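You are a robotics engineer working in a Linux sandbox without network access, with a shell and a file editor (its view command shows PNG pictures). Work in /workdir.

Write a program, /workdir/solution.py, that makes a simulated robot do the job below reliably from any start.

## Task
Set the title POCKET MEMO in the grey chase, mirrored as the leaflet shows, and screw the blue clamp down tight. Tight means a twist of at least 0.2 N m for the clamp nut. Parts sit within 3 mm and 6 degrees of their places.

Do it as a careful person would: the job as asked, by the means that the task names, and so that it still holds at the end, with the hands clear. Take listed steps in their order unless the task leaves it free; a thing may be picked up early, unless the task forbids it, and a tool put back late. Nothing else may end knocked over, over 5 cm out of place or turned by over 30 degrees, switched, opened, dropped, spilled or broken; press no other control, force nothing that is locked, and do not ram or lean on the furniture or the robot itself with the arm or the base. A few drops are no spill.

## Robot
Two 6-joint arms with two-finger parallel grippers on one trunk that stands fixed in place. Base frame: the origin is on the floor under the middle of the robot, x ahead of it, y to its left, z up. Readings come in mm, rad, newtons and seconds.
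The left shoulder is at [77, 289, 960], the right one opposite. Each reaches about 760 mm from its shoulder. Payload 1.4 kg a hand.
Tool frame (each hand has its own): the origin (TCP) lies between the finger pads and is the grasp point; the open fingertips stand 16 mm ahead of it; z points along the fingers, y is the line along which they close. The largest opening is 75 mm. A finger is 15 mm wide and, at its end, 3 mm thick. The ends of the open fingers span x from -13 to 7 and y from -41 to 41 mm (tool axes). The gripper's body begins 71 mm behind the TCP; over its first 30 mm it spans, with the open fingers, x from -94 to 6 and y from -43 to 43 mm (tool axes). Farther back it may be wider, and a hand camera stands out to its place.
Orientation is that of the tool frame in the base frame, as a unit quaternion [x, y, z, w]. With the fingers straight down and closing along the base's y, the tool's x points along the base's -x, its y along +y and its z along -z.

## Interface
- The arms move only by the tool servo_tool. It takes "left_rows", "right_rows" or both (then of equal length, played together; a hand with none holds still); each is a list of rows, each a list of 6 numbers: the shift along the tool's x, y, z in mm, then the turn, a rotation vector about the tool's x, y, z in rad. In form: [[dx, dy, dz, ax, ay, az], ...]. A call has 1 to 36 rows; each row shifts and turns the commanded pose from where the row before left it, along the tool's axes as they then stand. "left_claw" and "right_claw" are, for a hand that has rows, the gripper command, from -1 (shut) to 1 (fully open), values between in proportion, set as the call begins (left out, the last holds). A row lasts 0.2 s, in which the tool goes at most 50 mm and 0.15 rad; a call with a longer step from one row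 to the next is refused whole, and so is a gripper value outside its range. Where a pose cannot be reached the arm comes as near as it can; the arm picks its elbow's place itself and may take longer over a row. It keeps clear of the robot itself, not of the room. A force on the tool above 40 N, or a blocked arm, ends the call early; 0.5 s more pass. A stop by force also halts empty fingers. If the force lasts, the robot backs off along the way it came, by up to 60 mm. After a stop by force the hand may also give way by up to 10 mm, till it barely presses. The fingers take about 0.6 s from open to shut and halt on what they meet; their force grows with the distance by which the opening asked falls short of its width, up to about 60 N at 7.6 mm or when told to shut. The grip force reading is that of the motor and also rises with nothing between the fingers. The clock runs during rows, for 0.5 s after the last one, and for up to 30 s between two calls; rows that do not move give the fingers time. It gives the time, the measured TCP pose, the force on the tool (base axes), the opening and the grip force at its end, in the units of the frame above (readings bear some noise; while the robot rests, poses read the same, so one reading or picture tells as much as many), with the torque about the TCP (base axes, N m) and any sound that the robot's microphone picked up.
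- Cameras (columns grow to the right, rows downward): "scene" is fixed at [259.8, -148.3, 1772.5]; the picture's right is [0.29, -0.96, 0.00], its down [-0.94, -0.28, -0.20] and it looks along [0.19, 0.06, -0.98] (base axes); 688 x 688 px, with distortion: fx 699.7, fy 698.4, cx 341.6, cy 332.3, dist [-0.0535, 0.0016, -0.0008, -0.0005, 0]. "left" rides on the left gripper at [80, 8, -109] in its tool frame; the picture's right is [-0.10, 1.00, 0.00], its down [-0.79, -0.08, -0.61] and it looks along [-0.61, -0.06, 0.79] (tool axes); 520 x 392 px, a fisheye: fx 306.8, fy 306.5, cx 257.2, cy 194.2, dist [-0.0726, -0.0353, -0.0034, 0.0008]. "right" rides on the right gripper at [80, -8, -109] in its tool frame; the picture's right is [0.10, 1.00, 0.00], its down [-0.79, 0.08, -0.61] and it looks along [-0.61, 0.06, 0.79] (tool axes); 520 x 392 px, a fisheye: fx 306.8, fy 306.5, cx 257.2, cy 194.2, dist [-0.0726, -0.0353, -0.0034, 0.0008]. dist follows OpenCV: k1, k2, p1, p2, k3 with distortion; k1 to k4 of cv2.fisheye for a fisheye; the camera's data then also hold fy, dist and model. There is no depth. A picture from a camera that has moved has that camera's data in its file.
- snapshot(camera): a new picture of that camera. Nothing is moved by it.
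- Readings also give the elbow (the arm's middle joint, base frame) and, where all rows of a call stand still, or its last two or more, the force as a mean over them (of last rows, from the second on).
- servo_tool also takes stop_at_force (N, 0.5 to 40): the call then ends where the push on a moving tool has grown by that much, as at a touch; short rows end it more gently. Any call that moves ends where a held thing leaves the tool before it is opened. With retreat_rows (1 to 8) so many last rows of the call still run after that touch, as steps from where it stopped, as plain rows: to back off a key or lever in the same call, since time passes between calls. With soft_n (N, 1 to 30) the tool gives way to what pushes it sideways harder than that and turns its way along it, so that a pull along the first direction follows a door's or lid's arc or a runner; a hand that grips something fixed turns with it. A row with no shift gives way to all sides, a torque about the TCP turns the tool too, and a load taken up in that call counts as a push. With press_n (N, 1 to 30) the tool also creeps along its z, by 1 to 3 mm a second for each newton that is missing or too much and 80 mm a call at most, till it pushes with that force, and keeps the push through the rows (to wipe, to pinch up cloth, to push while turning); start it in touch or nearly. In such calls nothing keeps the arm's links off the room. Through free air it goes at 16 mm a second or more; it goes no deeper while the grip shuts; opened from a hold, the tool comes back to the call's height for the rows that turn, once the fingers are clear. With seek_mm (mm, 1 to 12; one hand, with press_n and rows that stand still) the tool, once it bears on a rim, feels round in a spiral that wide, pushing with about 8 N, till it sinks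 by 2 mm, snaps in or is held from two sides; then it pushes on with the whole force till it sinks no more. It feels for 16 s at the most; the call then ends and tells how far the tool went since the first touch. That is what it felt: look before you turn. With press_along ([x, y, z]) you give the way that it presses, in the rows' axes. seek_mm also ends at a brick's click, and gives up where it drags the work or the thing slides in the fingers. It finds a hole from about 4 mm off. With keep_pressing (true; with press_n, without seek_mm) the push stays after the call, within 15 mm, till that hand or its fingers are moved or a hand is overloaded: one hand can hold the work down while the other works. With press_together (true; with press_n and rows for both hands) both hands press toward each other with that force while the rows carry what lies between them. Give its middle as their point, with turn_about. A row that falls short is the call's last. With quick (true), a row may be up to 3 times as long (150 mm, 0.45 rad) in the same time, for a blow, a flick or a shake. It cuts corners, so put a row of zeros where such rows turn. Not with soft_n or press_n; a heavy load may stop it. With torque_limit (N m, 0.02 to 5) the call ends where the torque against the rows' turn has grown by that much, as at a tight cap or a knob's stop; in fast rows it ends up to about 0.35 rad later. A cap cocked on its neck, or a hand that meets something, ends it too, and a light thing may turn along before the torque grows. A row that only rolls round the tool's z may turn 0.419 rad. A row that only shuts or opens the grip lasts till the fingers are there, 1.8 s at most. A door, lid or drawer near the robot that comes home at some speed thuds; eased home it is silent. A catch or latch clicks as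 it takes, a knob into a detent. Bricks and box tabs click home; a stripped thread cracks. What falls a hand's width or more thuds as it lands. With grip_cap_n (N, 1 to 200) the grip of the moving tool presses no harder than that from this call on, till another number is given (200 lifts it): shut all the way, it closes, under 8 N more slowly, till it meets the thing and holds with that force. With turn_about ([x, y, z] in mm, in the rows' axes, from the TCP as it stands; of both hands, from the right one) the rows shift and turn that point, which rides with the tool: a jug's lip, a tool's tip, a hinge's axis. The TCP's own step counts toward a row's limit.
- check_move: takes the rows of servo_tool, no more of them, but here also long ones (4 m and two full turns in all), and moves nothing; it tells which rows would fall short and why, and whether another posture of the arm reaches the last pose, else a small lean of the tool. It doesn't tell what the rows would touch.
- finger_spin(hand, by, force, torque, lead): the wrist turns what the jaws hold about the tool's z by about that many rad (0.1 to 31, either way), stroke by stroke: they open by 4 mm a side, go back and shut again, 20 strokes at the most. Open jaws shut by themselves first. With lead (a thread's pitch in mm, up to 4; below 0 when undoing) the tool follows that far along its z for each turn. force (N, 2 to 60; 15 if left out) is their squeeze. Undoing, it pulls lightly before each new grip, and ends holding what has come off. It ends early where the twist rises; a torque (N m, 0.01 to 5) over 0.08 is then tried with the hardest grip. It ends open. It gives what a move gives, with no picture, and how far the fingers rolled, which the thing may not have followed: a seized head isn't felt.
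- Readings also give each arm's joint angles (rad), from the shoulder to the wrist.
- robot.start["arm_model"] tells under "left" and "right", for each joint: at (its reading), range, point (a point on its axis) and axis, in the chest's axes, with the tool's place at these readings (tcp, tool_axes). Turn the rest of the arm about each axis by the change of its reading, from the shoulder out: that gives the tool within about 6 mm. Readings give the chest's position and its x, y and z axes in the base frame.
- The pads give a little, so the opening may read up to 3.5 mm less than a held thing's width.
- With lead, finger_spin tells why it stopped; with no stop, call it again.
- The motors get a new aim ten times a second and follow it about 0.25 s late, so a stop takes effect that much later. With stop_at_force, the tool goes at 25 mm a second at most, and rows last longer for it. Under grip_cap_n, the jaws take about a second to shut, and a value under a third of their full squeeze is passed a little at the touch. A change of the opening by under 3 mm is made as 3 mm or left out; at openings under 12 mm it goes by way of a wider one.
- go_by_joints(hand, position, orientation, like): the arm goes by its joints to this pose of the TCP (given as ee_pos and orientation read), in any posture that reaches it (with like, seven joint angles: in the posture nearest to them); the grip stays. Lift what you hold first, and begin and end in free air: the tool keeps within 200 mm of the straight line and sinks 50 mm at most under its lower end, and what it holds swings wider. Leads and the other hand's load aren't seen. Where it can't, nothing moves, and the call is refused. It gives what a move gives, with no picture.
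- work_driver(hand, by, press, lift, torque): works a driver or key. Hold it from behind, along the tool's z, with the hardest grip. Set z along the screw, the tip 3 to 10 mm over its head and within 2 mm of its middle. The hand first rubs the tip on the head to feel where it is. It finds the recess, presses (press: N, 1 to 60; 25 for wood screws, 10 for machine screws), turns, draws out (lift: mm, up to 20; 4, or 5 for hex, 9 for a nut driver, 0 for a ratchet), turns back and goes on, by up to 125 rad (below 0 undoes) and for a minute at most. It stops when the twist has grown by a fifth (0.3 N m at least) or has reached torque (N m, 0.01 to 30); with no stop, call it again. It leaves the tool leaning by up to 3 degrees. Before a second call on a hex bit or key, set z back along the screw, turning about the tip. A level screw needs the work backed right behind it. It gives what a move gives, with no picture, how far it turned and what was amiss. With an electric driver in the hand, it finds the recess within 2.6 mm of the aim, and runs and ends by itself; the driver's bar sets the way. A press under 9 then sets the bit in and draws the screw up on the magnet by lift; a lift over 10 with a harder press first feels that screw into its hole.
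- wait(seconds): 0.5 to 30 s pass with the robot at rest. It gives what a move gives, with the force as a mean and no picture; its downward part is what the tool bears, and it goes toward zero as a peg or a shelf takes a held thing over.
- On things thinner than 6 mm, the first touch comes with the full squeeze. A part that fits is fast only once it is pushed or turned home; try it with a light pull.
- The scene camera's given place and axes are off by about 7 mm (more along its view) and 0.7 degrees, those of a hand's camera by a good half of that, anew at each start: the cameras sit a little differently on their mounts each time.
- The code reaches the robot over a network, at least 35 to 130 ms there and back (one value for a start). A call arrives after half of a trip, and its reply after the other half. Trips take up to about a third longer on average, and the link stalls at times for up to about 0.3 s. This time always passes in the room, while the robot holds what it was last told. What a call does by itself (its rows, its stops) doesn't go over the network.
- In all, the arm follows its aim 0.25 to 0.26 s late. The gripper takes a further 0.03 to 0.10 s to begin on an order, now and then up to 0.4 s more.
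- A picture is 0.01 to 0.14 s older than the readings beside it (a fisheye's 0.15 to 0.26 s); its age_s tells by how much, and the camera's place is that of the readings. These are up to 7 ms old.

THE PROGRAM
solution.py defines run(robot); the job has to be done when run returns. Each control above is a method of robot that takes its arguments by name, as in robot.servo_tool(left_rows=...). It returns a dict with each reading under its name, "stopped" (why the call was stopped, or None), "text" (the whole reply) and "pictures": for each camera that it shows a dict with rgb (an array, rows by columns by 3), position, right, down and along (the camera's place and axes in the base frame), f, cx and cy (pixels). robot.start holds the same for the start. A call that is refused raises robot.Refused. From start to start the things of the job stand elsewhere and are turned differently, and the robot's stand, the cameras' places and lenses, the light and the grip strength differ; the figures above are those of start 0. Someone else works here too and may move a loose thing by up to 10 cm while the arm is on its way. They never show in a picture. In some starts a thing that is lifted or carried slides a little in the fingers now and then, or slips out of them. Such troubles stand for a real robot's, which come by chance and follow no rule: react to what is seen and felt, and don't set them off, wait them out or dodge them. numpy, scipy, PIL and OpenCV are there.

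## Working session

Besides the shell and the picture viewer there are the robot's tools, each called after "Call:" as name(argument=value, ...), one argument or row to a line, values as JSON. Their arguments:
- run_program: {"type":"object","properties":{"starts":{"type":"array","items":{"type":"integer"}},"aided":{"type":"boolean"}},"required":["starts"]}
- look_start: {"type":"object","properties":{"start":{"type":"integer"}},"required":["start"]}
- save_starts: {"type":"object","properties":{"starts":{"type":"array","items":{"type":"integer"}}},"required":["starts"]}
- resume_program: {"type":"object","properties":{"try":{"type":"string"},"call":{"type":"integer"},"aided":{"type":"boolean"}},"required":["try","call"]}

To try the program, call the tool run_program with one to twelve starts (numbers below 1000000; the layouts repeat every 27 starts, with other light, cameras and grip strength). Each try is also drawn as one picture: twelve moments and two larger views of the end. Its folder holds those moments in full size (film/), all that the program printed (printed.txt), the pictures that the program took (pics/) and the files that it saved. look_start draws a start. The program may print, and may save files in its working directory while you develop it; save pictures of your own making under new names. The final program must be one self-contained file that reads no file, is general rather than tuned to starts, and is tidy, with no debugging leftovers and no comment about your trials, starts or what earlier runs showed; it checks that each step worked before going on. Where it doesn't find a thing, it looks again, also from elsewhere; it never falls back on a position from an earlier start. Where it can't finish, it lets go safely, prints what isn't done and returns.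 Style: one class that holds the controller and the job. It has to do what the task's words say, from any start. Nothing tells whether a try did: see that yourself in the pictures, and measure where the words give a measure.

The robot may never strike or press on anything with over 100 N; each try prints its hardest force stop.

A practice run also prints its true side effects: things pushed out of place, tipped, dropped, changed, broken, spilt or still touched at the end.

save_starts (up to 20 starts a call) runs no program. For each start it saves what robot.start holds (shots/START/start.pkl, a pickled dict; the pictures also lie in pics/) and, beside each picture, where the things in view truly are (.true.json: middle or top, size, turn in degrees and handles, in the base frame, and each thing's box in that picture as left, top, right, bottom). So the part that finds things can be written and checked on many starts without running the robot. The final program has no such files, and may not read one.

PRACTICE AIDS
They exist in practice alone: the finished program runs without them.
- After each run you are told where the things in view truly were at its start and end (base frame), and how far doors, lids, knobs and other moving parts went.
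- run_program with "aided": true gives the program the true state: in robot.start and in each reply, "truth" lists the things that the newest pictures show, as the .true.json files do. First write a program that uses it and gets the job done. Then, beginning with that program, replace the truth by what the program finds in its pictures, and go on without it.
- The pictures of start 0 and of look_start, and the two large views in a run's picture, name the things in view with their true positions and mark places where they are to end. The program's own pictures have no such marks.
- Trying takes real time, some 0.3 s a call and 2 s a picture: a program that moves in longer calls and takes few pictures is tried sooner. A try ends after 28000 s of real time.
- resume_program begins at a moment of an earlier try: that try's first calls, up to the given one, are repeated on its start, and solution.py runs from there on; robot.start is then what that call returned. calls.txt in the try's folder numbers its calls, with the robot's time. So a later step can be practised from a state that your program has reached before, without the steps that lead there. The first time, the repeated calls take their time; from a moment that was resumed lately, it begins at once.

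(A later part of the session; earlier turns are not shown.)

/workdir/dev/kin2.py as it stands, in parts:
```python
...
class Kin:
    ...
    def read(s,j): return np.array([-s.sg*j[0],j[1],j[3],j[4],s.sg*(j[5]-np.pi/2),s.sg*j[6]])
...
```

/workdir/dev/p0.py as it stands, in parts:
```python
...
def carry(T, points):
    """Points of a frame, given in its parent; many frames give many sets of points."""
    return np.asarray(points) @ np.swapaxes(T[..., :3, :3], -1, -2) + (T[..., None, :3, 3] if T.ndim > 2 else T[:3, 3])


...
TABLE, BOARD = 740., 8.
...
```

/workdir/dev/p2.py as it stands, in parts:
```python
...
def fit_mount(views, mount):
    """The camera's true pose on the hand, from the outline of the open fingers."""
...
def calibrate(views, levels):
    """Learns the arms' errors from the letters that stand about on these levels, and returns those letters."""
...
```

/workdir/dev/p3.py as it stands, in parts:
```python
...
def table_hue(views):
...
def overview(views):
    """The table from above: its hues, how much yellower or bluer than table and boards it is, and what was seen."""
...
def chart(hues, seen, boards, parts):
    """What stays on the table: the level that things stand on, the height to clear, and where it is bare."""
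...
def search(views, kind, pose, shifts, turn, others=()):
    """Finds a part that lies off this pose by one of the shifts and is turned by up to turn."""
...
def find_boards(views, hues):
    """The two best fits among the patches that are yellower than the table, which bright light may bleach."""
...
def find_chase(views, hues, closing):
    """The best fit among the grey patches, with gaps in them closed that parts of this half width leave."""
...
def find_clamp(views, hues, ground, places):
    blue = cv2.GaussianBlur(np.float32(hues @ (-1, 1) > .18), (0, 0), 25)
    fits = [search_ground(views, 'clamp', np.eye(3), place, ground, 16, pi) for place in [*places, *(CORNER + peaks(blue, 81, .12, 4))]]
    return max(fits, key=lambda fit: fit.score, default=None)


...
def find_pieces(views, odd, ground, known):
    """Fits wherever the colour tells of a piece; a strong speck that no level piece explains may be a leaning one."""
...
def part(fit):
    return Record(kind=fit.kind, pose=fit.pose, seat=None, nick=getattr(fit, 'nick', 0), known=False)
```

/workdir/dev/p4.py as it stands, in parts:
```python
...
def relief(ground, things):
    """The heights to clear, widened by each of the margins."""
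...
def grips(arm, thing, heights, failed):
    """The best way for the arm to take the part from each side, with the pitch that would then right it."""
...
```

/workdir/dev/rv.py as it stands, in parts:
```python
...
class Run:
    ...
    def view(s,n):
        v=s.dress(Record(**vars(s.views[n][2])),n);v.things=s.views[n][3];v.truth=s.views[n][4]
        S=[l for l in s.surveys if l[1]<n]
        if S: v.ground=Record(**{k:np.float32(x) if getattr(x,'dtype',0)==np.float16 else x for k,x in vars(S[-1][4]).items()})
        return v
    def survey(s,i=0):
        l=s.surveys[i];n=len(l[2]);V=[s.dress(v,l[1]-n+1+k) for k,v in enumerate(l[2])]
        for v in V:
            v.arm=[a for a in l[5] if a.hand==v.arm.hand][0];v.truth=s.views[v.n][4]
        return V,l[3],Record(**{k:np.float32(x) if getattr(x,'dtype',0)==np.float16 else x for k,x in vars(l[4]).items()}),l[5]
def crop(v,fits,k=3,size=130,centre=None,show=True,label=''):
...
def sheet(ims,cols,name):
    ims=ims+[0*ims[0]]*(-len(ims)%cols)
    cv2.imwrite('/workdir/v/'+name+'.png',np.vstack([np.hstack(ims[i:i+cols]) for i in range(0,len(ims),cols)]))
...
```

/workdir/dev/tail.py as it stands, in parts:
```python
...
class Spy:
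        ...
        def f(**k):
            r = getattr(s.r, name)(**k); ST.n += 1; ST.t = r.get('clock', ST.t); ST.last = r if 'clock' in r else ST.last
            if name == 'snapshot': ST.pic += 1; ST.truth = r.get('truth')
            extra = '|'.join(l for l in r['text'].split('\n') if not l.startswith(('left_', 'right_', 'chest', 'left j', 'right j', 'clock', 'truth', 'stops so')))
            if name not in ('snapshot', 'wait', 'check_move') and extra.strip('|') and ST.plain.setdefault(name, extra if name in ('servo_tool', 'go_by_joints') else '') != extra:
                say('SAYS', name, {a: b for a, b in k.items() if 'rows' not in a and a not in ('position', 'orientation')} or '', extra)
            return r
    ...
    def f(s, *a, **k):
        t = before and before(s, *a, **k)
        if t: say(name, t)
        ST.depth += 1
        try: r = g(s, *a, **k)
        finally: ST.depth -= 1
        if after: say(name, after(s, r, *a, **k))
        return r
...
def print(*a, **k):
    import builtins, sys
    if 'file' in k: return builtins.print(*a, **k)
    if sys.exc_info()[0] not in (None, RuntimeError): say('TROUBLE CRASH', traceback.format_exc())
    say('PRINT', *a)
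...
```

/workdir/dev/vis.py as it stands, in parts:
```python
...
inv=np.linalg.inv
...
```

Call:
run_program(
  starts=[216,217,220,222,224,227,229,230],
  aided=true,
)

```text
start 216: the program did not end by itself; ended at 1067 s after 698 calls; force stops 0; side effects: none; picture: runs/035_start216/film.png
truly, at the start (base frame, mm): type chase middle [541.0, -64.0, 755.0], turned -88.0 degrees; letter p block middle [456.0, -72.0, 752.0], turned 122.0 degrees; letter o block middle [471.0, -311.0, 760.0], turned -76.0 degrees; letter c block middle [415.0, -364.0, 746.0], turned -179.0 degrees; letter k block middle [378.0, -1.0, 752.0], turned -11.0 degrees; letter e block middle [420.0, -54.0, 752.0], turned 92.0 degrees; letter t block middle [470.0, 31.0, 752.0], turned 121.0 degrees; type spacer middle [654.0, -19.0, 750.0], turned -44.0 degrees; letter m block middle [586.0, 178.0, 760.0], turned 72.0 degrees; letter e block middle [527.0, 92.0, 760.0], turned 169.0 degrees; letter m block middle [571.0, -353.0, 752.0], turned -98.0 degrees; letter o block middle [343.0, -65.0, 752.0], turned 138.0 degrees; type spacer middle [411.0, -118.0, 750.0], turned -115.0 degrees; line clamp middle [649.0, -115.0, 750.0], turned -121.0 degrees; clamp nut middle [556.0, -232.0, 755.0], turned 81.0 degrees; eraser middle [320.0, 483.0, 754.0], turned -90.0 degrees
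truly, at the end (base frame, mm): type chase middle [300.0, -3.0, 755.0], turned -118.0 degrees; letter p block middle [283.0, -68.0, 766.0], turned -118.0 degrees; letter o block middle [471.0, -311.0, 760.0], turned -76.0 degrees; letter c block middle [296.0, -44.0, 766.0], turned -118.0 degrees; letter k block middle [302.0, -32.0, 766.0], turned -118.0 degrees; letter e block middle [326.0, 21.0, 760.0], turned 114.0 degrees; letter t block middle [470.0, 31.0, 752.0], turned 121.0 degrees; type spacer middle [654.0, -19.0, 750.0], turned -44.0 degrees; letter m block middle [586.0, 178.0, 760.0], turned 72.0 degrees; letter e block middle [527.0, 92.0, 760.0], turned 169.0 degrees; letter m block middle [571.0, -353.0, 752.0], turned -98.0 degrees; letter o block middle [290.0, -56.0, 766.0], turned -118.0 degrees; type spacer middle [411.0, -118.0, 750.0], turned -115.0 degrees; line clamp middle [649.0, -115.0, 750.0], turned -121.0 degrees; clamp nut middle [556.0, -232.0, 755.0], turned 81.0 degrees; letter f block middle [434.0, -309.0, 760.0], turned -98.0 degrees

start 217: the program ran to its end; ended at 2915 s after 2000 calls; force stops 0; side effects: none; picture: runs/035_start217/film.png
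truly, at the start (base frame, mm): type chase middle [465.0, 76.0, 755.0], turned -90.0 degrees; letter p block middle [365.0, -81.0, 752.0], turned 108.0 degrees; letter o block middle [288.0, 88.0, 752.0], turned 180.0 degrees; letter c block middle [486.0, -64.0, 760.0], turned -114.0 degrees; letter k block middle [511.0, 292.0, 760.0], turned -151.0 degrees; letter e block middle [564.0, -9.0, 752.0], turned -169.0 degrees; letter t block middle [411.0, 243.0, 760.0], turned 125.0 degrees; type spacer middle [590.0, 78.0, 750.0], turned -55.0 degrees; letter m block middle [584.0, 236.0, 752.0], turned 164.0 degrees; letter e block middle [441.0, -243.0, 752.0], turned -67.0 degrees; letter m block middle [647.0, 106.0, 752.0], turned 87.0 degrees; letter o block middle [584.0, 147.0, 752.0], turned 65.0 degrees; type spacer middle [603.0, 114.0, 750.0], turned -67.0 degrees; line clamp middle [381.0, 28.0, 750.0], turned -175.0 degrees; clamp nut middle [638.0, -53.0, 746.0], turned 10.0 degrees; letter r block middle [460.0, 283.0, 760.0], turned -90.0 degrees
truly, at the end (base frame, mm): type chase middle [310.0, -40.0, 755.0], turned -133.0 degrees; letter p block middle [277.0, -98.0, 766.0], turned -133.0 degrees; letter o block middle [286.0, -89.0, 766.0], turned -133.0 degrees; letter c block middle [295.0, -79.0, 766.0], turned -133.0 degrees; letter k block middle [304.0, -69.0, 766.0], turned -133.0 degrees; letter e block middle [271.0, -58.0, 766.0], turned -133.0 degrees; letter t block middle [321.0, -51.0, 766.0], turned -133.0 degrees; type spacer middle [253.0, -77.0, 764.0], turned 47.0 degrees; letter m block middle [262.0, -68.0, 766.0], turned -133.0 degrees; letter e block middle [313.0, -60.0, 766.0], turned -133.0 degrees; letter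 m block middle [281.0, -48.0, 766.0], turned -133.0 degrees; letter o block middle [291.0, -37.0, 766.0], turned -133.0 degrees; type spacer middle [299.0, -29.0, 764.0], turned -133.0 degrees; line clamp middle [338.0, -10.0, 775.0], turned -131.0 degrees; clamp nut middle [638.0, -53.0, 746.0], turned 10.0 degrees; paste cloth middle [450.0, 503.0, 760.0], its own corners [[384.0, 524.0, 745.0], [372.0, 409.0, 745.0], [479.0, 419.0, 746.0], [527.0, 539.0, 747.0]], 40% lying open

start 220: the program ran to its end; ended at 2243 s after 1378 calls; force stops 0; side effects: none; picture: runs/035_start220/film.png
truly, at the start (base frame, mm): type chase middle [472.0, 69.0, 755.0], turned -74.0 degrees; letter p block middle [623.0, -142.0, 752.0], turned -176.0 degrees; letter o block middle [497.0, -57.0, 760.0], turned -160.0 degrees; letter c block middle [366.0, 5.0, 752.0], turned -2.0 degrees; letter k block middle [312.0, 53.0, 752.0], turned -68.0 degrees; letter e block middle [652.0, 195.0, 752.0], turned 93.0 degrees; letter t block middle [482.0, -110.0, 760.0], turned 71.0 degrees; type spacer middle [590.0, 280.0, 750.0], turned -80.0 degrees; letter m block middle [444.0, 239.0, 760.0], turned -135.0 degrees; letter e block middle [551.0, -215.0, 752.0], turned -5.0 degrees; letter m block middle [503.0, -292.0, 752.0], turned 66.0 degrees; letter o block middle [332.0, 254.0, 752.0], turned -4.0 degrees; type spacer middle [368.0, -175.0, 750.0], turned 40.0 degrees; line clamp middle [656.0, 326.0, 750.0], turned 93.0 degrees; clamp nut middle [640.0, 55.0, 746.0], turned 167.0 degrees; letter f block middle [471.0, -176.0, 760.0], turned -86.0 degrees
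truly, at the end (base frame, mm): type chase middle [321.0, -118.0, 755.0], turned -145.0 degrees; letter p block middle [277.0, -168.0, 766.0], turned -145.0 degrees; letter o block middle [287.0, -161.0, 766.0], turned -145.0 degrees; letter c block middle [299.0, -153.0, 766.0], turned -145.0 degrees; letter k block middle [309.0, -145.0, 766.0], turned -145.0 degrees; letter e block middle [279.0, -128.0, 766.0], turned -145.0 degrees; letter t block middle [330.0, -131.0, 766.0], turned -145.0 degrees; type spacer middle [313.0, -104.0, 764.0], turned -145.0 degrees; letter m block middle [291.0, -120.0, 766.0], turned -146.0 degrees; letter e block middle [320.0, -138.0, 766.0], turned -145.0 degrees; letter m block middle [268.0, -135.0, 766.0], turned -145.0 degrees; letter o block middle [303.0, -111.0, 766.0], turned -146.0 degrees; type spacer middle [258.0, -143.0, 764.0], turned 35.0 degrees; line clamp middle [353.0, -95.0, 764.0], turned -144.0 degrees; clamp nut middle [367.0, -86.0, 765.0], turned 145.0 degrees; paste cloth middle [450.0, 503.0, 760.0], its own corners [[384.0, 524.0, 745.0], [372.0, 409.0, 745.0], [479.0, 419.0, 746.0], [527.0, 539.0, 747.0]], 40% lying open

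start 222: the program ran to its end; ended at 3436 s after 2322 calls; force stops 0; side effects: none; picture: runs/035_start222/film.png
truly, at the start (base frame, mm): type chase middle [519.0, 87.0, 755.0], turned -99.0 degrees; letter p block middle [508.0, -83.0, 760.0], turned 117.0 degrees; letter o block middle [367.0, 75.0, 752.0], turned -148.0 degrees; letter c block middle [426.0, 63.0, 752.0], turned 174.0 degrees; letter k block middle [702.0, 299.0, 752.0], turned -84.0 degrees; letter e block middle [385.0, 237.0, 752.0], turned 11.0 degrees; letter t block middle [660.0, 66.0, 752.0], turned -158.0 degrees; type spacer middle [323.0, 329.0, 750.0], turned -63.0 degrees; letter m block middle [660.0, 22.0, 752.0], turned -143.0 degrees; letter e block middle [542.0, 217.0, 760.0], turned -29.0 degrees; letter m block middle [499.0, -241.0, 752.0], turned -41.0 degrees; letter o block middle [668.0, 176.0, 752.0], turned -129.0 degrees; type spacer middle [365.0, -43.0, 750.0], turned 168.0 degrees; line clamp middle [610.0, 138.0, 750.0], turned -90.0 degrees; clamp nut middle [399.0, 138.0, 746.0], turned -86.0 degrees; letter r block middle [547.0, 280.0, 760.0], turned -96.0 degrees
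truly, at the end (base frame, mm): type chase middle [288.0, -17.0, 755.0], turned -106.0 degrees; letter p block middle [285.0, -83.0, 766.0], turned -106.0 degrees; letter o block middle [289.0, -71.0, 766.0], turned -106.0 degrees; letter c block middle [292.0, -58.0, 766.0], turned -106.0 degrees; letter k block middle [296.0, -45.0, 766.0], turned -106.0 degrees; letter e block middle [299.0, -33.0, 766.0], turned -106.0 degrees; letter t block middle [303.0, -22.0, 766.0], turned -106.0 degrees; type spacer middle [273.0, -11.0, 764.0], turned 74.0 degrees; letter m block middle [265.0, -37.0, 766.0], turned -106.0 degrees; letter e block middle [261.0, -50.0, 766.0], turned -106.0 degrees; letter m block middle [258.0, -64.0, 766.0], turned -106.0 degrees; letter o block middle [270.0, -23.0, 766.0], turned -106.0 degrees; type spacer middle [254.0, -76.0, 764.0], turned -106.0 degrees; line clamp middle [300.0, 21.0, 776.0], turned -108.0 degrees; clamp nut middle [399.0, 138.0, 746.0], turned -86.0 degrees; type board middle [547.0, 280.0, 746.0], turned -96.0 degrees

start 224: the program ran to its end; ended at 2315 s after 1490 calls; force stops 0; side effects: none; picture: runs/035_start224/film.png
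truly, at the start (base frame, mm): type chase middle [467.0, 33.0, 755.0], turned -83.0 degrees; letter p block middle [382.0, -221.0, 752.0], turned 51.0 degrees; letter o block middle [618.0, -217.0, 752.0], turned -26.0 degrees; letter c block middle [611.0, 43.0, 752.0], turned 166.0 degrees; letter k block middle [575.0, 226.0, 760.0], turned -175.0 degrees; letter e block middle [568.0, 25.0, 752.0], turned -94.0 degrees; letter t block middle [323.0, 108.0, 752.0], turned 134.0 degrees; type spacer middle [607.0, -106.0, 750.0], turned -63.0 degrees; letter m block middle [576.0, 58.0, 752.0], turned 40.0 degrees; letter e block middle [459.0, -352.0, 752.0], turned 157.0 degrees; letter m block middle [628.0, -34.0, 752.0], turned 59.0 degrees; letter o block middle [359.0, -71.0, 752.0], turned -166.0 degrees; type spacer middle [387.0, -120.0, 750.0], turned 165.0 degrees; line clamp middle [294.0, -23.0, 750.0], turned 29.0 degrees; clamp nut middle [578.0, -296.0, 746.0], turned -152.0 degrees; letter f block middle [447.0, -218.0, 760.0], turned -90.0 degrees
truly, at the end (base frame, mm): type chase middle [303.0, -29.0, 755.0], turned -133.0 degrees; letter p block middle [270.0, -88.0, 766.0], turned -133.0 degrees; letter o block middle [284.0, -27.0, 766.0], turned -134.0 degrees; letter c block middle [288.0, -68.0, 766.0], turned -133.0 degrees; letter k block middle [297.0, -59.0, 766.0], turned -133.0 degrees; letter e block middle [264.0, -48.0, 766.0], turned -134.0 degrees; letter t block middle [314.0, -41.0, 766.0], turned -133.0 degrees; type spacer middle [292.0, -17.0, 764.0], turned 46.0 degrees; letter m block middle [255.0, -58.0, 766.0], turned -134.0 degrees; letter e block middle [306.0, -50.0, 766.0], turned -133.0 degrees; letter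 m block middle [274.0, -38.0, 766.0], turned -134.0 degrees; letter o block middle [279.0, -78.0, 766.0], turned -133.0 degrees; type spacer middle [246.0, -67.0, 764.0], turned -133.0 degrees; line clamp middle [330.0, -1.0, 764.0], turned -134.0 degrees; clamp nut middle [341.0, 12.0, 765.0], turned 1.0 degrees; paste cloth middle [450.0, 453.0, 760.0], its own corners [[384.0, 474.0, 745.0], [372.0, 359.0, 745.0], [479.0, 369.0, 746.0], [527.0, 489.0, 747.0]], 40% lying open

start 227: the program did not end by itself; ended at 1761 s after 1203 calls; force stops 0; side effects: none; picture: runs/035_start227/film.png
truly, at the start (base frame, mm): type chase middle [457.0, -21.0, 755.0], turned -96.0 degrees; letter p block middle [602.0, -148.0, 752.0], turned 110.0 degrees; letter o block middle [340.0, -211.0, 752.0], turned 52.0 degrees; letter c block middle [504.0, -158.0, 760.0], turned -113.0 degrees; letter k block middle [540.0, 44.0, 752.0], turned -46.0 degrees; letter e block middle [376.0, 164.0, 752.0], turned -38.0 degrees; letter t block middle [579.0, -79.0, 752.0], turned -128.0 degrees; type spacer middle [560.0, -11.0, 750.0], turned 55.0 degrees; letter m block middle [441.0, 150.0, 760.0], turned -16.0 degrees; letter e block middle [488.0, 114.0, 760.0], turned -96.0 degrees; letter m block middle [526.0, -53.0, 752.0], turned 0.0 degrees; letter o block middle [601.0, -4.0, 752.0], turned -57.0 degrees; type spacer middle [425.0, 108.0, 758.0], turned 74.0 degrees; line clamp middle [334.0, -49.0, 750.0], turned -97.0 degrees; clamp nut middle [379.0, -126.0, 746.0], turned 21.0 degrees; letter f block middle [447.0, -268.0, 760.0], turned -90.0 degrees
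truly, at the end (base frame, mm): type chase middle [341.0, 69.0, 755.0], turned 141.0 degrees; letter p block middle [281.0, 97.0, 766.0], turned 141.0 degrees; letter o block middle [291.0, 89.0, 766.0], turned 141.0 degrees; letter c block middle [302.0, 81.0, 766.0], turned 141.0 degrees; letter k block middle [312.0, 72.0, 766.0], turned 141.0 degrees; letter e block middle [376.0, 164.0, 752.0], turned -38.0 degrees; letter t block middle [331.0, 56.0, 766.0], turned 141.0 degrees; letter m block middle [441.0, 150.0, 760.0], turned -16.0 degrees; letter e block middle [321.0, 64.0, 766.0], turned 141.0 degrees; letter m block middle [526.0, -53.0, 752.0], turned 0.0 degrees; letter o block middle [601.0, -4.0, 752.0], turned -57.0 degrees; line clamp middle [334.0, -49.0, 750.0], turned -97.0 degrees; clamp nut middle [379.0, -126.0, 746.0], turned 21.0 degrees; letter f block middle [447.0, -268.0, 760.0], turned -90.0 degrees; letter r block middle [484.0, 185.0, 760.0], turned -91.0 degrees; type board middle [484.0, 185.0, 746.0], turned -91.0 degrees

start 229: the program ran to its end; ended at 2084 s after 1366 calls; force stops 0; side effects: none; picture: runs/035_start229/film.png
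truly, at the start (base frame, mm): type chase middle [515.0, 76.0, 755.0], turned -90.0 degrees; letter p block middle [362.0, 129.0, 752.0], turned -35.0 degrees; letter o block middle [663.0, -43.0, 752.0], turned 168.0 degrees; letter c block middle [446.0, 180.0, 752.0], turned -53.0 degrees; letter k block middle [631.0, 253.0, 752.0], turned 159.0 degrees; letter e block middle [584.0, 105.0, 752.0], turned -24.0 degrees; letter t block middle [632.0, 144.0, 752.0], turned 173.0 degrees; type spacer middle [698.0, 275.0, 750.0], turned 47.0 degrees; letter m block middle [567.0, 262.0, 760.0], turned 145.0 degrees; letter e block middle [409.0, -222.0, 752.0], turned 7.0 degrees; letter m block middle [429.0, 94.0, 752.0], turned 72.0 degrees; letter o block middle [581.0, 143.0, 752.0], turned 99.0 degrees; type spacer middle [513.0, -237.0, 750.0], turned 96.0 degrees; line clamp middle [638.0, 32.0, 750.0], turned 132.0 degrees; clamp nut middle [368.0, -8.0, 746.0], turned -8.0 degrees; eraser middle [320.0, 633.0, 754.0], turned -90.0 degrees
truly, at the end (base frame, mm): type chase middle [334.0, -136.0, 755.0], turned -150.0 degrees; letter p block middle [286.0, -183.0, 766.0], turned -150.0 degrees; letter o block middle [316.0, -128.0, 766.0], turned -150.0 degrees; letter c block middle [308.0, -169.0, 766.0], turned -150.0 degrees; letter k block middle [320.0, -163.0, 766.0], turned -150.0 degrees; letter e block middle [291.0, -143.0, 766.0], turned -150.0 degrees; letter t block middle [341.0, -150.0, 766.0], turned -150.0 degrees; type spacer middle [326.0, -122.0, 764.0], turned 31.0 degrees; letter m block middle [303.0, -136.0, 766.0], turned -150.0 degrees; letter e block middle [331.0, -156.0, 766.0], turned -150.0 degrees; letter m block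 middle [280.0, -150.0, 766.0], turned -150.0 degrees; letter o block middle [297.0, -176.0, 766.0], turned -150.0 degrees; type spacer middle [268.0, -156.0, 764.0], turned -150.0 degrees; line clamp middle [367.0, -116.0, 764.0], turned -150.0 degrees; clamp nut middle [382.0, -108.0, 765.0], turned 59.0 degrees; paste cloth middle [500.0, 503.0, 760.0], its own corners [[434.0, 524.0, 745.0], [422.0, 409.0, 745.0], [529.0, 419.0, 746.0], [577.0, 539.0, 747.0]], 40% lying open

start 230: the program ran to its end; ended at 2772 s after 1803 calls; force stops 0; side effects: none; picture: runs/035_start230/film.png
truly, at the start (base frame, mm): type chase middle [462.0, -72.0, 755.0], turned -105.0 degrees; letter p block middle [380.0, -115.0, 752.0], turned 74.0 degrees; letter o block middle [639.0, -135.0, 752.0], turned -101.0 degrees; letter c block middle [307.0, -149.0, 752.0], turned -137.0 degrees; letter k block middle [462.0, 65.0, 752.0], turned 53.0 degrees; letter e block middle [288.0, 59.0, 752.0], turned 112.0 degrees; letter t block middle [409.0, 111.0, 752.0], turned -137.0 degrees; type spacer middle [619.0, 204.0, 758.0], turned -5.0 degrees; letter m block middle [578.0, -154.0, 752.0], turned -137.0 degrees; letter e block middle [351.0, -192.0, 752.0], turned 23.0 degrees; letter m block middle [632.0, -198.0, 752.0], turned 88.0 degrees; letter o block middle [512.0, 90.0, 760.0], turned -107.0 degrees; type spacer middle [402.0, 54.0, 750.0], turned -24.0 degrees; line clamp middle [580.0, -20.0, 750.0], turned 6.0 degrees; clamp nut middle [570.0, -81.0, 746.0], turned -46.0 degrees; eraser middle [270.0, 483.0, 754.0], turned -90.0 degrees
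truly, at the end (base frame, mm): type chase middle [307.0, -32.0, 755.0], turned -133.0 degrees; letter p block middle [274.0, -90.0, 766.0], turned -133.0 degrees; letter o block middle [288.0, -29.0, 766.0], turned -133.0 degrees; letter c block middle [292.0, -70.0, 766.0], turned -133.0 degrees; letter k block middle [301.0, -61.0, 766.0], turned -133.0 degrees; letter e block middle [310.0, -52.0, 766.0], turned -133.0 degrees; letter t block middle [318.0, -43.0, 766.0], turned -133.0 degrees; type spacer middle [296.0, -20.0, 764.0], turned 47.0 degrees; letter m block middle [259.0, -60.0, 766.0], turned -133.0 degrees; letter e block middle [268.0, -50.0, 766.0], turned -133.0 degrees; letter m block middle [278.0, -40.0, 766.0], turned -133.0 degrees; letter o block middle [283.0, -80.0, 766.0], turned -133.0 degrees; type spacer middle [250.0, -69.0, 764.0], turned -133.0 degrees; line clamp middle [333.0, -3.0, 764.0], turned -132.0 degrees; clamp nut middle [345.0, 10.0, 765.0], turned 100.0 degrees; eraser middle [270.0, 483.0, 754.0], turned -90.0 degrees
```

```bash
cd /workdir/runs; for s in 216 217 220 222 224 227 229 230; do echo "== $s"; grep "TROUBLE\|SAYS\|FAULT\|END\|rake" 035_start$s/dev.txt | cut -c1-150 | head -30; done; tail -5 035_start216/printed.txt; tail -5 035_start227/printed.txt; tail -3 035_start216/dev.txt | cut -c1-200; tail -3 035_start227/dev.txt | cut -c1-200
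```

```text
== 216
  426 p071  FAULT drop E
  429 p072    TROUBLE the E has slipped out of the fingers lastfit 0.37/581
  510 p099  rake block
  564 p100  TROUBLE no hand gets at the block lastfit 0.47/724
  646 p127  rake block
  699 p128  TROUBLE no hand gets at the block lastfit 0.47/618
  782 p155  rake nut
  835 p156  TROUBLE no hand gets at the nut lastfit 0.41/567
  979 p188   TROUBLE the fingers have missed the block lastfit 0.47/33
== 217
  913 p146  FAULT drop clamp
  916 p147    TROUBLE the clamp has slipped out of the fingers lastfit 0.43/413
  993 p174  TROUBLE no clamp is in sight lastfit -0.04/294
 1096 p201  TROUBLE no clamp is in sight lastfit -0.09/303
 1199 p228  TROUBLE no clamp is in sight lastfit 0.24/162
 1308 p255  TROUBLE no clamp is in sight lastfit 0.26/307
 1414 p282  TROUBLE no clamp is in sight lastfit -0.03/333
 1521 p309  TROUBLE no clamp is in sight lastfit -0.06/289
 1627 p336  TROUBLE no clamp is in sight lastfit 0.11/92
 1730 p363  TROUBLE no hand gets at the clamp lastfit -0.50/0
 1839 p390  TROUBLE no clamp is in sight lastfit 0.01/303
 1944 p417  TROUBLE no clamp is in sight lastfit -0.04/288
 2050 p444  TROUBLE no clamp is in sight lastfit 0.12/133
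 2154 p471  TROUBLE no clamp is in sight lastfit -0.29/88
 2262 p498  TROUBLE no clamp is in sight lastfit 0.23/238
 2368 p525  TROUBLE no clamp is in sight lastfit 0.47/156
 2471 p552  TROUBLE no clamp is in sight lastfit 0.07/294
 2577 p579  TROUBLE no hand gets at the clamp lastfit 0.00/0
 2679 p606  TROUBLE no clamp is in sight lastfit 0.04/287
 2780 p633  TROUBLE no clamp is in sight lastfit -0.06/281
 2885 p660  TROUBLE no clamp is in sight lastfit -0.13/326
 2915 p660 END real 2809 s cpu 643 calls 2000 [array([[ -8., -26., -11.,  -9., -11., -11.],
== 220
  278 p050  FAULT drop O
  281 p051    TROUBLE the O has slipped out of the fingers lastfit 0.45/390
  362 p078  rake block
  415 p079  TROUBLE no hand gets at the block lastfit 0.50/310
  495 p106  rake nut
  548 p107  TROUBLE no hand gets at the nut lastfit 0.41/317
 1159 p208  FAULT drop E
 1162 p209    TROUBLE the E has slipped out of the fingers lastfit 0.39/853
 1500 p269   TROUBLE the fingers have missed the spacer lastfit 0.31/67
 1801 p322  SAYS servo_tool {'press_n': 4, 'seek_mm': 5} the right tool went since the first touch: [0.4, 0.4, 0.9]
 1921 p339  SAYS servo_tool {'press_n': 4, 'seek_mm': 5} the right tool went since the first touch: [0.3, 0.2, -0.3]
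 2243 p355 END real 2136 s cpu 259 calls 1378 [array([[ -7., -26., -17., -10., -11., -10.],
== 222
   98 p026    TROUBLE the chase is not where it was lastfit 0.27/320
  370 p075   SAYS go_by_joints {'hand': 'right'} stopped (right hand): the held thing left the tool; the commanded pose is now the measured one
  371 p076    TROUBLE the C has slipped out of the fingers lastfit 0.59/115
  485 p104    TROUBLE the C is not where it was lastfit 0.08/114
 1010 p193   SAYS servo_tool  stopped in row 8 (right hand): the held thing left the tool; the commanded pose is now the measured one
 1012 p193   TROUBLE stopped in row 8 (right hand): the held thing left the tool; the commanded pose is now the measured one lastfit 0.65/148
 1225 p234  FAULT drop E
 1228 p235    TROUBLE the E has slipped out of the fingers lastfit 0.43/701
 1309 p262  rake block
 1361 p263  TROUBLE no hand gets at the block lastfit 0.46/659
 1438 p290  rake nut
 1492 p291  TROUBLE no hand gets at the nut lastfit 0.48/716
 1570 p318  rake block
 1623 p319  TROUBLE no hand gets at the block lastfit 0.48/717
 1701 p346  rake nut
 1754 p347  TROUBLE no hand gets at the nut lastfit 0.46/674
 2134 p414   SAYS servo_tool  stopped in row 8 (right hand): the held thing left the tool; the commanded pose is now the measured one
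 2135 p414   TROUBLE stopped in row 8 (right hand): the held thing left the tool; the commanded pose is now the measured one lastfit 0.65/125
 2486 p478  FAULT drop clamp
 2490 p479    TROUBLE the clamp has slipped out of the fingers lastfit 0.44/425
 2572 p506  TROUBLE no clamp is in sight lastfit 0.14/332
 2674 p533  TROUBLE no clamp is in sight lastfit -0.50/0
 2783 p560  TROUBLE no clamp is in sight lastfit -0.02/304
 2886 p587  TROUBLE no clamp is in sight lastfit 0.40/66
 2989 p614  TROUBLE no clamp is in sight lastfit -0.50/0
 3091 p641  TROUBLE no clamp is in sight lastfit 0.08/66
 3198 p668  TROUBLE no clamp is in sight lastfit -0.05/326
 3302 p695  TROUBLE no clamp is in sight lastfit 0.19/287
 3404 p722  TROUBLE no clamp is in sight lastfit 0.10/293
 3436 p722 END real 3147 s cpu 637 calls 2322 [array([[ -8., -28., -11., -11., -11., -10.],
== 224
  220 p044  FAULT drop P
  223 p045    TROUBLE the P has slipped out of the fingers lastfit 0.51/363
  807 p142  FAULT drop E
  810 p143    TROUBLE the E has slipped out of the fingers lastfit 0.52/826
  892 p170  rake block
  943 p171  TROUBLE no hand gets at the block lastfit 0.52/765
 1063 p199    TROUBLE the nut is not where it was lastfit 0.32/34
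 1216 p233   TROUBLE the hand doesn't get to the block lastfit 0.51/37
 1371 p267    TROUBLE the block is not where it was lastfit 0.18/77
 1582 p310    TROUBLE the M is not where it was lastfit 0.11/75
 1944 p375  SAYS servo_tool {'press_n': 4, 'seek_mm': 5} the right tool went since the first touch: [0.0, -1.1, -15.1]|stopped in row 2 (right hand): 
 2003 p383  SAYS servo_tool {'press_n': 4, 'seek_mm': 5} the right tool went since the first touch: [0.1, 0.1, -0.3]
 2315 p399 END real 2363 s cpu 374 calls 1490 [array([[ -7., -22., -21., -10., -13., -14.],
== 227
  358 p063    TROUBLE the K is not where it was lastfit 0.08/125
  668 p122  FAULT drop spacer
  672 p123    TROUBLE the spacer has slipped out of the fingers lastfit 0.44/746
  756 p150  rake spacer
  802 p151  TROUBLE no hand gets at the spacer lastfit 0.39/871
  918 p179    TROUBLE the spacer is not where it was lastfit 0.42/28
  997 p206  rake spacer
 1045 p207  TROUBLE no hand gets at the spacer lastfit 0.39/883
 1122 p234  rake spacer
 1171 p235  TROUBLE no hand gets at the spacer lastfit 0.39/868
 1252 p262  rake spacer
 1301 p263  TROUBLE no hand gets at the spacer lastfit 0.39/871
 1380 p290  rake spacer
 1430 p291  TROUBLE no hand gets at the spacer lastfit 0.39/868
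 1506 p318  rake spacer
 1556 p319  TROUBLE no hand gets at the spacer lastfit 0.39/864
 1634 p346  rake spacer
 1680 p347  TROUBLE no hand gets at the spacer lastfit 0.36/864
== 229
  546 p094  FAULT drop T
  549 p095    TROUBLE the T has slipped out of the fingers lastfit 0.36/704
  626 p122  rake block
  676 p123  TROUBLE no hand gets at the block lastfit 0.39/851
 1172 p212  FAULT drop O
 1176 p213    TROUBLE the O has slipped out of the fingers lastfit 0.42/1088
 1250 p240  rake block
 1302 p241  TROUBLE no hand gets at the block lastfit 0.40/1148
 1709 p314  SAYS servo_tool {'press_n': 4, 'seek_mm': 5} the right tool went since the first touch: [3.3, -1.4, -0.2]
 1731 p318  SAYS servo_tool {'press_n': 4, 'seek_mm': 5} the right tool went since the first touch: [-2.1, 0.1, -15.8]|stopped in row 2 (right hand): 
 1781 p325  SAYS servo_tool {'press_n': 4, 'seek_mm': 5} the right tool went since the first touch: [0.4, 0.2, -0.4]
 2084 p341 END real 1987 s cpu 212 calls 1366 [array([[ -8., -29., -12.,  -9., -10., -13.],
== 230
  275 p050    TROUBLE the C is not where it was lastfit 0.05/114
  463 p090   SAYS servo_tool  stopped in row 4 (right hand): the held thing left the tool; the commanded pose is now the measured one
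  465 p090   TROUBLE stopped in row 4 (right hand): the held thing left the tool; the commanded pose is now the measured one lastfit 0.63/125
  682 p134   SAYS servo_tool  stopped in row 8 (right hand): the held thing left the tool; the commanded pose is now the measured one
  684 p134   TROUBLE stopped in row 8 (right hand): the held thing left the tool; the commanded pose is now the measured one lastfit 0.59/133
  940 p185  FAULT drop spacer
  943 p186    TROUBLE the spacer has slipped out of the fingers lastfit 0.37/700
 1491 p277   SAYS servo_tool  stopped in row 9 (right hand): the held thing left the tool; the commanded pose is now the measured one
 1492 p277   TROUBLE stopped in row 9 (right hand): the held thing left the tool; the commanded pose is now the measured one lastfit 0.68/167
 1701 p318  SAYS servo_tool {'press_n': 4, 'seek_mm': 5} the right tool went since the first touch: [0.3, 0.5, 1.0]
 1760 p329  FAULT drop nut
 1763 p330    TROUBLE the nut has slipped out of the fingers lastfit 0.46/671
 1882 p358    TROUBLE the nut is not where it was lastfit 0.15/59
 2006 p386    TROUBLE the nut is not where it was lastfit 0.30/71
 2129 p414    TROUBLE the nut is not where it was lastfit 0.26/56
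 2208 p441  TROUBLE no hand gets at the nut lastfit 0.21/50
 2427 p480  SAYS servo_tool {'press_n': 4, 'seek_mm': 5} the right tool went since the first touch: [1.2, -6.8, -0.2]
 2460 p485  SAYS servo_tool {'press_n': 4, 'seek_mm': 5} the right tool went since the first touch: [1.1, -3.2, -5.5]|stopped in row 2 (right hand): i
 2746 p500   SAYS servo_tool {'torque_limit': 0.6} stopped in row 21 (right hand): the held thing left the tool; the commanded pose is now the measure
 2772 p501 END real 2684 s cpu 446 calls 1803 [array([[ -8., -25., -12., -10., -10., -13.],
  979 p188   TROUBLE the fingers have missed the block lastfit 0.47/33
  979 p188 PRINT Looking again: the fingers have missed the block
  984 p188 glide miss [-0.6 -0.8 0.1|-0.2 0.1 0.0]
 1680 p347   glide miss [-1.0 1.0 -0.3|0.2 0.3 0.0]
 1680 p347  TROUBLE no hand gets at the spacer lastfit 0.36/864
 1680 p347 PRINT Looking again: no hand gets at the spacer
```

```bash
cd /workdir/runs; cat 035_start216/printed.txt | tail -5; dmesg 2>/dev/null | tail -3; cat /sys/fs/cgroup/memory.events 2>/dev/null; cat /sys/fs/cgroup/memory.max; grep -n "p12[2-3] \|p15[01] \|p17[89] \|p20[67] \|p23[45] " 035_start227/dev.txt | cut -c1-260 | sed 's/^[0-9]*://' | grep -v "PRINT"
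```

```text
  666 p122   check_grip 0.56/38 w15.6 at [ 3.9 -0.7 20.5] pitch -1.0 T:type spa [0.5 1.4 0.5] y141 t1
  666 p122   track chase 0.44/746 (340.9 69.1 753.9 y140.6 t0.5) T:type cha [ 0.1 -0.1  1.1] y141 t0
  666 p122  sight [-16.1 -10.3 45.4|0.2 0.5 0.5]
  668 p122   glide miss [-0.4 1.3 -2.1|0.1 0.2 -0.1] load 0.2
  668 p122  steer to [ -5.9 -11.8  32.8] lack [ 1.2 -0.7 -2.1]
  668 p122  FAULT drop spacer
  672 p123    TROUBLE the spacer has slipped out of the fingers lastfit 0.44/746
  676 p123 glide miss [0.4 0.0 -0.7|-0.0 -0.0 0.0]
  756 p150 find_all chase(340.3 69.4 752.9 y141.0) clamp(333.2 -49.6 749.7 y-97.7) M(440.2 150.7 759.7 y-15.5) R(482.6 185.1 759.4 y-91.8) M(525.4 -52.7 751.7 y1.1) E(374.7 164.1 751.6 y-38.8) O(600.2 -3.7 751.4 y-57.3) F(446.9 -268.4 759.3 y-88.8) spacer(
  756 p150 fill spacer ======== call 547
  756 p150  rake spacer
  791 p151   track chase 0.39/871 (340.8 68.7 753.6 y140.7 t0.5) T:type cha [0.2 0.3 1.4] y141 t0
  795 p151   glide miss [0.5 0.0 -0.3|-0.0 -0.0 -0.1]
  799 p151   glide miss [6.4 -5.0 7.0|-1.2 -1.6 0.0] load -3.0
  802 p151   glide miss [0.4 0.0 -0.5|-0.0 -0.0 -0.0]
  802 p151  TROUBLE no hand gets at the spacer lastfit 0.39/871
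  880 p178 find_all chase(339.7 69.7 752.7 y141.0) clamp(333.1 -49.3 749.0 y-97.6) M(440.0 150.6 759.5 y-15.3) O(600.3 -3.2 751.5 y-56.9) R(482.6 185.0 759.3 y-91.4) E(374.5 164.2 751.5 y-37.8) M(525.6 -52.5 751.7 y0.9) F(447.0 -268.5 759.3 y-89.4) spacer(
  880 p178 fill spacer ======== call 629
  880 p178  take spacer left (367.1 84.0 764.8 y-128.5 t24.5) tool (366.7 83.5 782.3 y-132.3 t3.0) open 38 cost 2.4 call 629
  918 p179    TROUBLE the spacer is not where it was lastfit 0.42/28
  997 p206 find_all chase(340.6 69.7 752.9 y141.0) clamp(332.7 -49.3 749.1 y-96.9) M(440.6 150.9 759.7 y-15.1) R(483.1 185.3 759.5 y-91.2) M(525.9 -52.5 751.4 y0.9) E(375.1 164.4 751.6 y-38.2) O(600.7 -3.2 751.1 y-57.0) F(446.8 -268.8 759.2 y-90.6) spacer(
  997 p206 fill spacer ======== call 706
  997 p206  rake spacer
 1033 p207   track chase 0.39/883 (340.7 68.8 753.4 y140.7 t0.5) T:type cha [0.3 0.2 1.6] y141 t0
 1037 p207   glide miss [-0.4 0.4 -0.1|0.1 0.2 -0.0]
 1041 p207   glide miss [1.8 -1.8 8.5|-0.4 -0.5 -0.2] load -3.0
 1045 p207   glide miss [0.2 0.2 -0.4|-0.1 -0.1 -0.0]
 1045 p207  TROUBLE no hand gets at the spacer lastfit 0.39/883
 1122 p234 find_all chase(340.0 69.5 753.0 y140.7) clamp(333.3 -49.3 749.7 y-97.7) M(440.2 150.6 759.7 y-14.7) R(482.6 184.8 759.3 y-92.2) O(600.2 -3.4 751.4 y-57.1) M(525.4 -52.5 751.7 y1.0) E(374.7 164.0 751.6 y-38.7) F(446.9 -268.4 759.3 y-89.4) nut(378
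 1122 p234 fill spacer ======== call 787
 1122 p234  rake spacer
 1160 p235   track chase 0.39/868 (340.6 68.5 753.5 y140.7 t0.4) T:type cha [0.4 0.5 1.5] y141 t0
 1163 p235   glide miss [-0.2 0.2 -0.1|0.0 0.2 0.0]
 1167 p235   glide miss [1.4 -1.3 9.0|-0.3 -0.5 0.1] load -3.0
 1171 p235   glide miss [-0.7 0.8 -1.1|0.3 0.4 0.0]
 1171 p235  TROUBLE no hand gets at the spacer lastfit 0.39/868cat: /sys/fs/cgroup/memory.max: No such file or directory
```

```bash
cd /workdir/dev; cat d; ls /workdir/runs/035_start227/ ; python3 - <<'EOF'
from rv import *
R=Run('035_start217')
for n in (147,148,149,150):
    v=R.view(n); ch=v.things[0]
    print(n,[(t['name'],carry(inv(ch.pose),np.array(t['centre'],float)).round(),t['yaw'],t['tilt']) for t in v.truth if t['name']=='line clamp'])
ims=[crop(R.view(n),[],2,200,centre=carry(R.view(n).things[0].pose,(-40,0,15)),label=str(n)) for n in (148,149,150)]
R=Run('035_start222')
ims+=[crop(R.view(n),[],2,200,centre=carry(R.view(n).things[0].pose,(-40,0,15)),label=str(n)) for n in (480,481,482)]
sheet(ims,3,'r')
EOF
```

```text
#!/bin/bash
# d run start [from-pic [to-pic]] : dev log without survey lists and tracebacks
f=$(ls -d /workdir/runs/$1*_start$2)/dev.txt
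awk -v a=${3:-0} -v b=${4:-9999} '/^ *[0-9]+ p[0-9]+/{n=substr($2,2)+0; if(n>=a&&n<=b) print}' $f | grep -v Traceback | sed -E 's/(find_all).*( call [0-9]+)/\1\2/; s/^ +//; s/ +/ /g; s/T:(letter|type|line|clamp) /T:/' | cut -c1-${W:-170}
calls.txt
dev.txt
film
film.png
pics
printed.txt
solution.py
147 [('line clamp', array([-43.,   3.,  21.]), -131.0, 24)]
148 [('line clamp', array([-43.,   3.,  21.]), -131.0, 24)]
149 [('line clamp', array([-43.,   3.,  21.]), -131.0, 24)]
150 [('line clamp', array([-43.,   3.,  21.]), -131.0, 24)]
```

View /workdir/v/r.png

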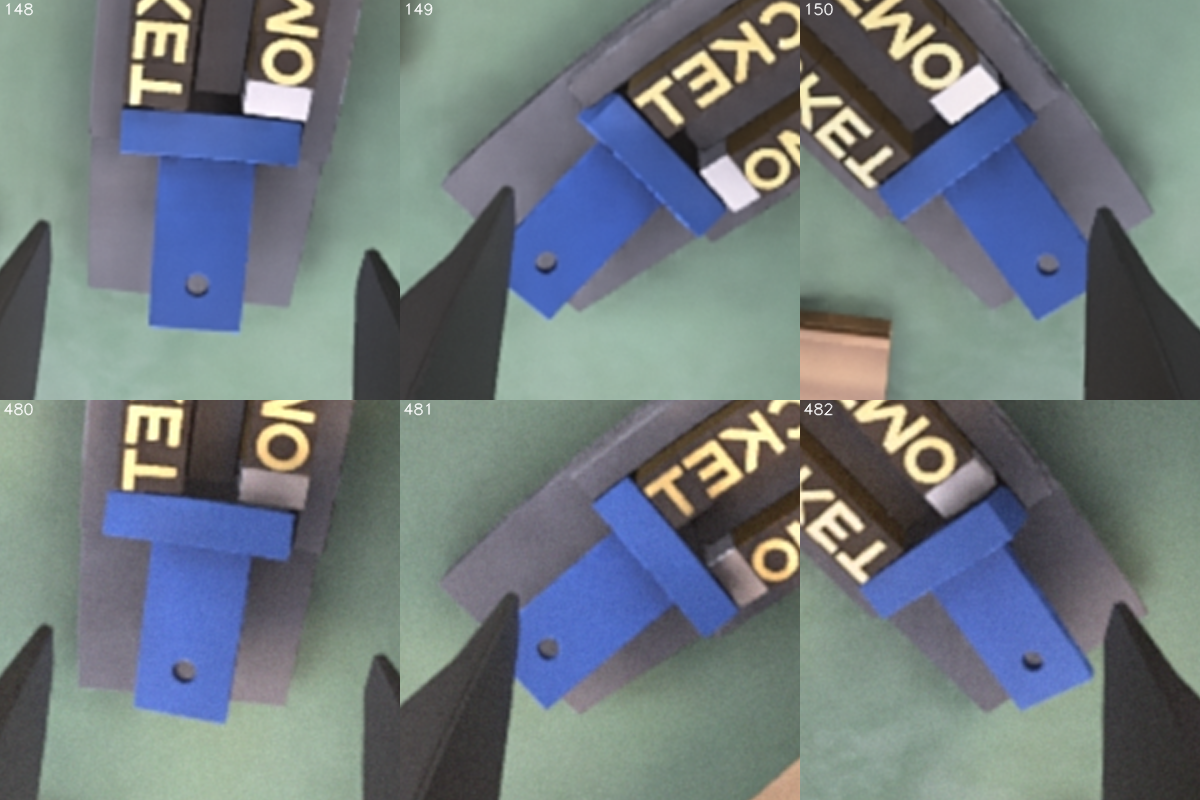

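```bash
cd /workdir/runs; ls -d 03[0-3]_* 02[5-9]_* 035* | wc -l; for d in 02[5-9]_* 03[0-3]_* 035*; do python3 - $d <<'EOF'
import sys,re
d=sys.argv[1]
try: L=open(d+'/dev.txt').read().split('\n')
except: sys.exit()
last='';kind='';stage=''
for i,l in enumerate(L):
    m=re.search(r' take (\w+)',l)
    if m: kind=m.group(1);stage='lift'
    if 'check_grip' in l and stage=='lift': stage='travel'
    if ' sight ' in l: stage='overchase'
    if 'SAYS' in l and 'left the tool' in l and 'torque_limit' not in l and 'seek' not in l: print(d[:3]+d[9:],kind,stage,re.search(r'(row \d+|go_by)',l).group(1),end='; ')
EOF
done
```

```text
54
02719 P lift row 8; 02719 O lift row 8; 0290 C travel row 13; 0290 K travel go_by; 0290 T lift row 8; 0290 E travel row 8; 02912 block lift row 7; 02912 block lift row 7; 02922 E travel row 10; 02922 O travel row 6; 03117 K travel row 11; 0322 C travel row 9; 0322 M travel row 9; 03220 O travel row 8; 03220 O travel row 20; 03220 K lift row 8; 03222 C travel row 15; 03222 C travel row 10; 03222 M lift row 8; 033171 E travel row 8; 033171 M travel row 11; 035222 C travel go_by; 035222 M lift row 8; 035222 O lift row 8; 035230 K travel row 4; 035230 E lift row 8; 035230 clamp lift row 9; 
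```

```bash
cd /workdir/dev; free -m; cat > t3.py <<'EOF'
from rv import *
import resource,tracemalloc
def rss(): return resource.getrusage(resource.RUSAGE_SELF).ru_maxrss//1024
print('import',rss())
R=Run('035_start229');print('log',rss())
V,things,g,arms=R.survey(0);print('views',rss())
tracemalloc.start()
def step(n,f):
    tracemalloc.reset_peak();b=tracemalloc.get_traced_memory()[0];r=f();c,p=tracemalloc.get_traced_memory();print(n,'peak +%d MB, kept +%d MB, rss %d'%((p-b)/1e6,(c-b)/1e6,rss()));return r
step('mount',lambda:fit_mount(V[::2],V[0].arm.given))
step('hue',lambda:table_hue(V[::2]))
step('cal',lambda:calibrate(V,TABLE+np.array([0,BOARD])))
hues,odd,seen=step('overview',lambda:overview(V))
boards=step('boards',lambda:find_boards(V,hues))
ch=step('chase',lambda:find_chase(V,hues,0))
gr=step('chart',lambda:chart(hues,seen,boards,[part(ch)]))
step('clamp',lambda:find_clamp(V,hues,gr,[]))
step('pieces',lambda:find_pieces(V,odd,gr,[part(ch)]))
H=step('relief',lambda:relief(gr,things))
step('grips',lambda:grips(arms[0],things[3],H,[]))
EOF
python3 t3.py
```

```text
               total        used        free      shared  buff/cache   available
Mem:            3984         378        3283          13         570        3606
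Swap:              0           0           0
import 88
log 131
views 235
mount peak +40 MB, kept +0 MB, rss 285
hue peak +23 MB, kept +0 MB, rss 285Traceback (most recent call last):
  File "/workdir/dev/t3.py", line 12, in <module>
    step('cal',lambda:calibrate(V,TABLE+np.array([0,BOARD])))
    ~~~~^^^^^^^^^^^^^^^^^^^^^^^^^^^^^^^^^^^^^^^^^^^^^^^^^^^^^
  File "/workdir/dev/t3.py", line 9, in step
    tracemalloc.reset_peak();b=tracemalloc.get_traced_memory()[0];r=f();c,p=tracemalloc.get_traced_memory();print(n,'peak +%d MB, kept +%d MB, rss %d'%((p-b)/1e6,(c-b)/1e6,rss()));return r
                                                                    ~^^
  File "/workdir/dev/t3.py", line 12, in <lambda>
    step('cal',lambda:calibrate(V,TABLE+np.array([0,BOARD])))
                      ~~~~~~~~~^^^^^^^^^^^^^^^^^^^^^^^^^^^^^
  File "p2", line 132, in calibrate
  File "p2", line 44, in adjust
    import argparse
    
AttributeError: 'types.SimpleNamespace' object has no attribute 'change'
```

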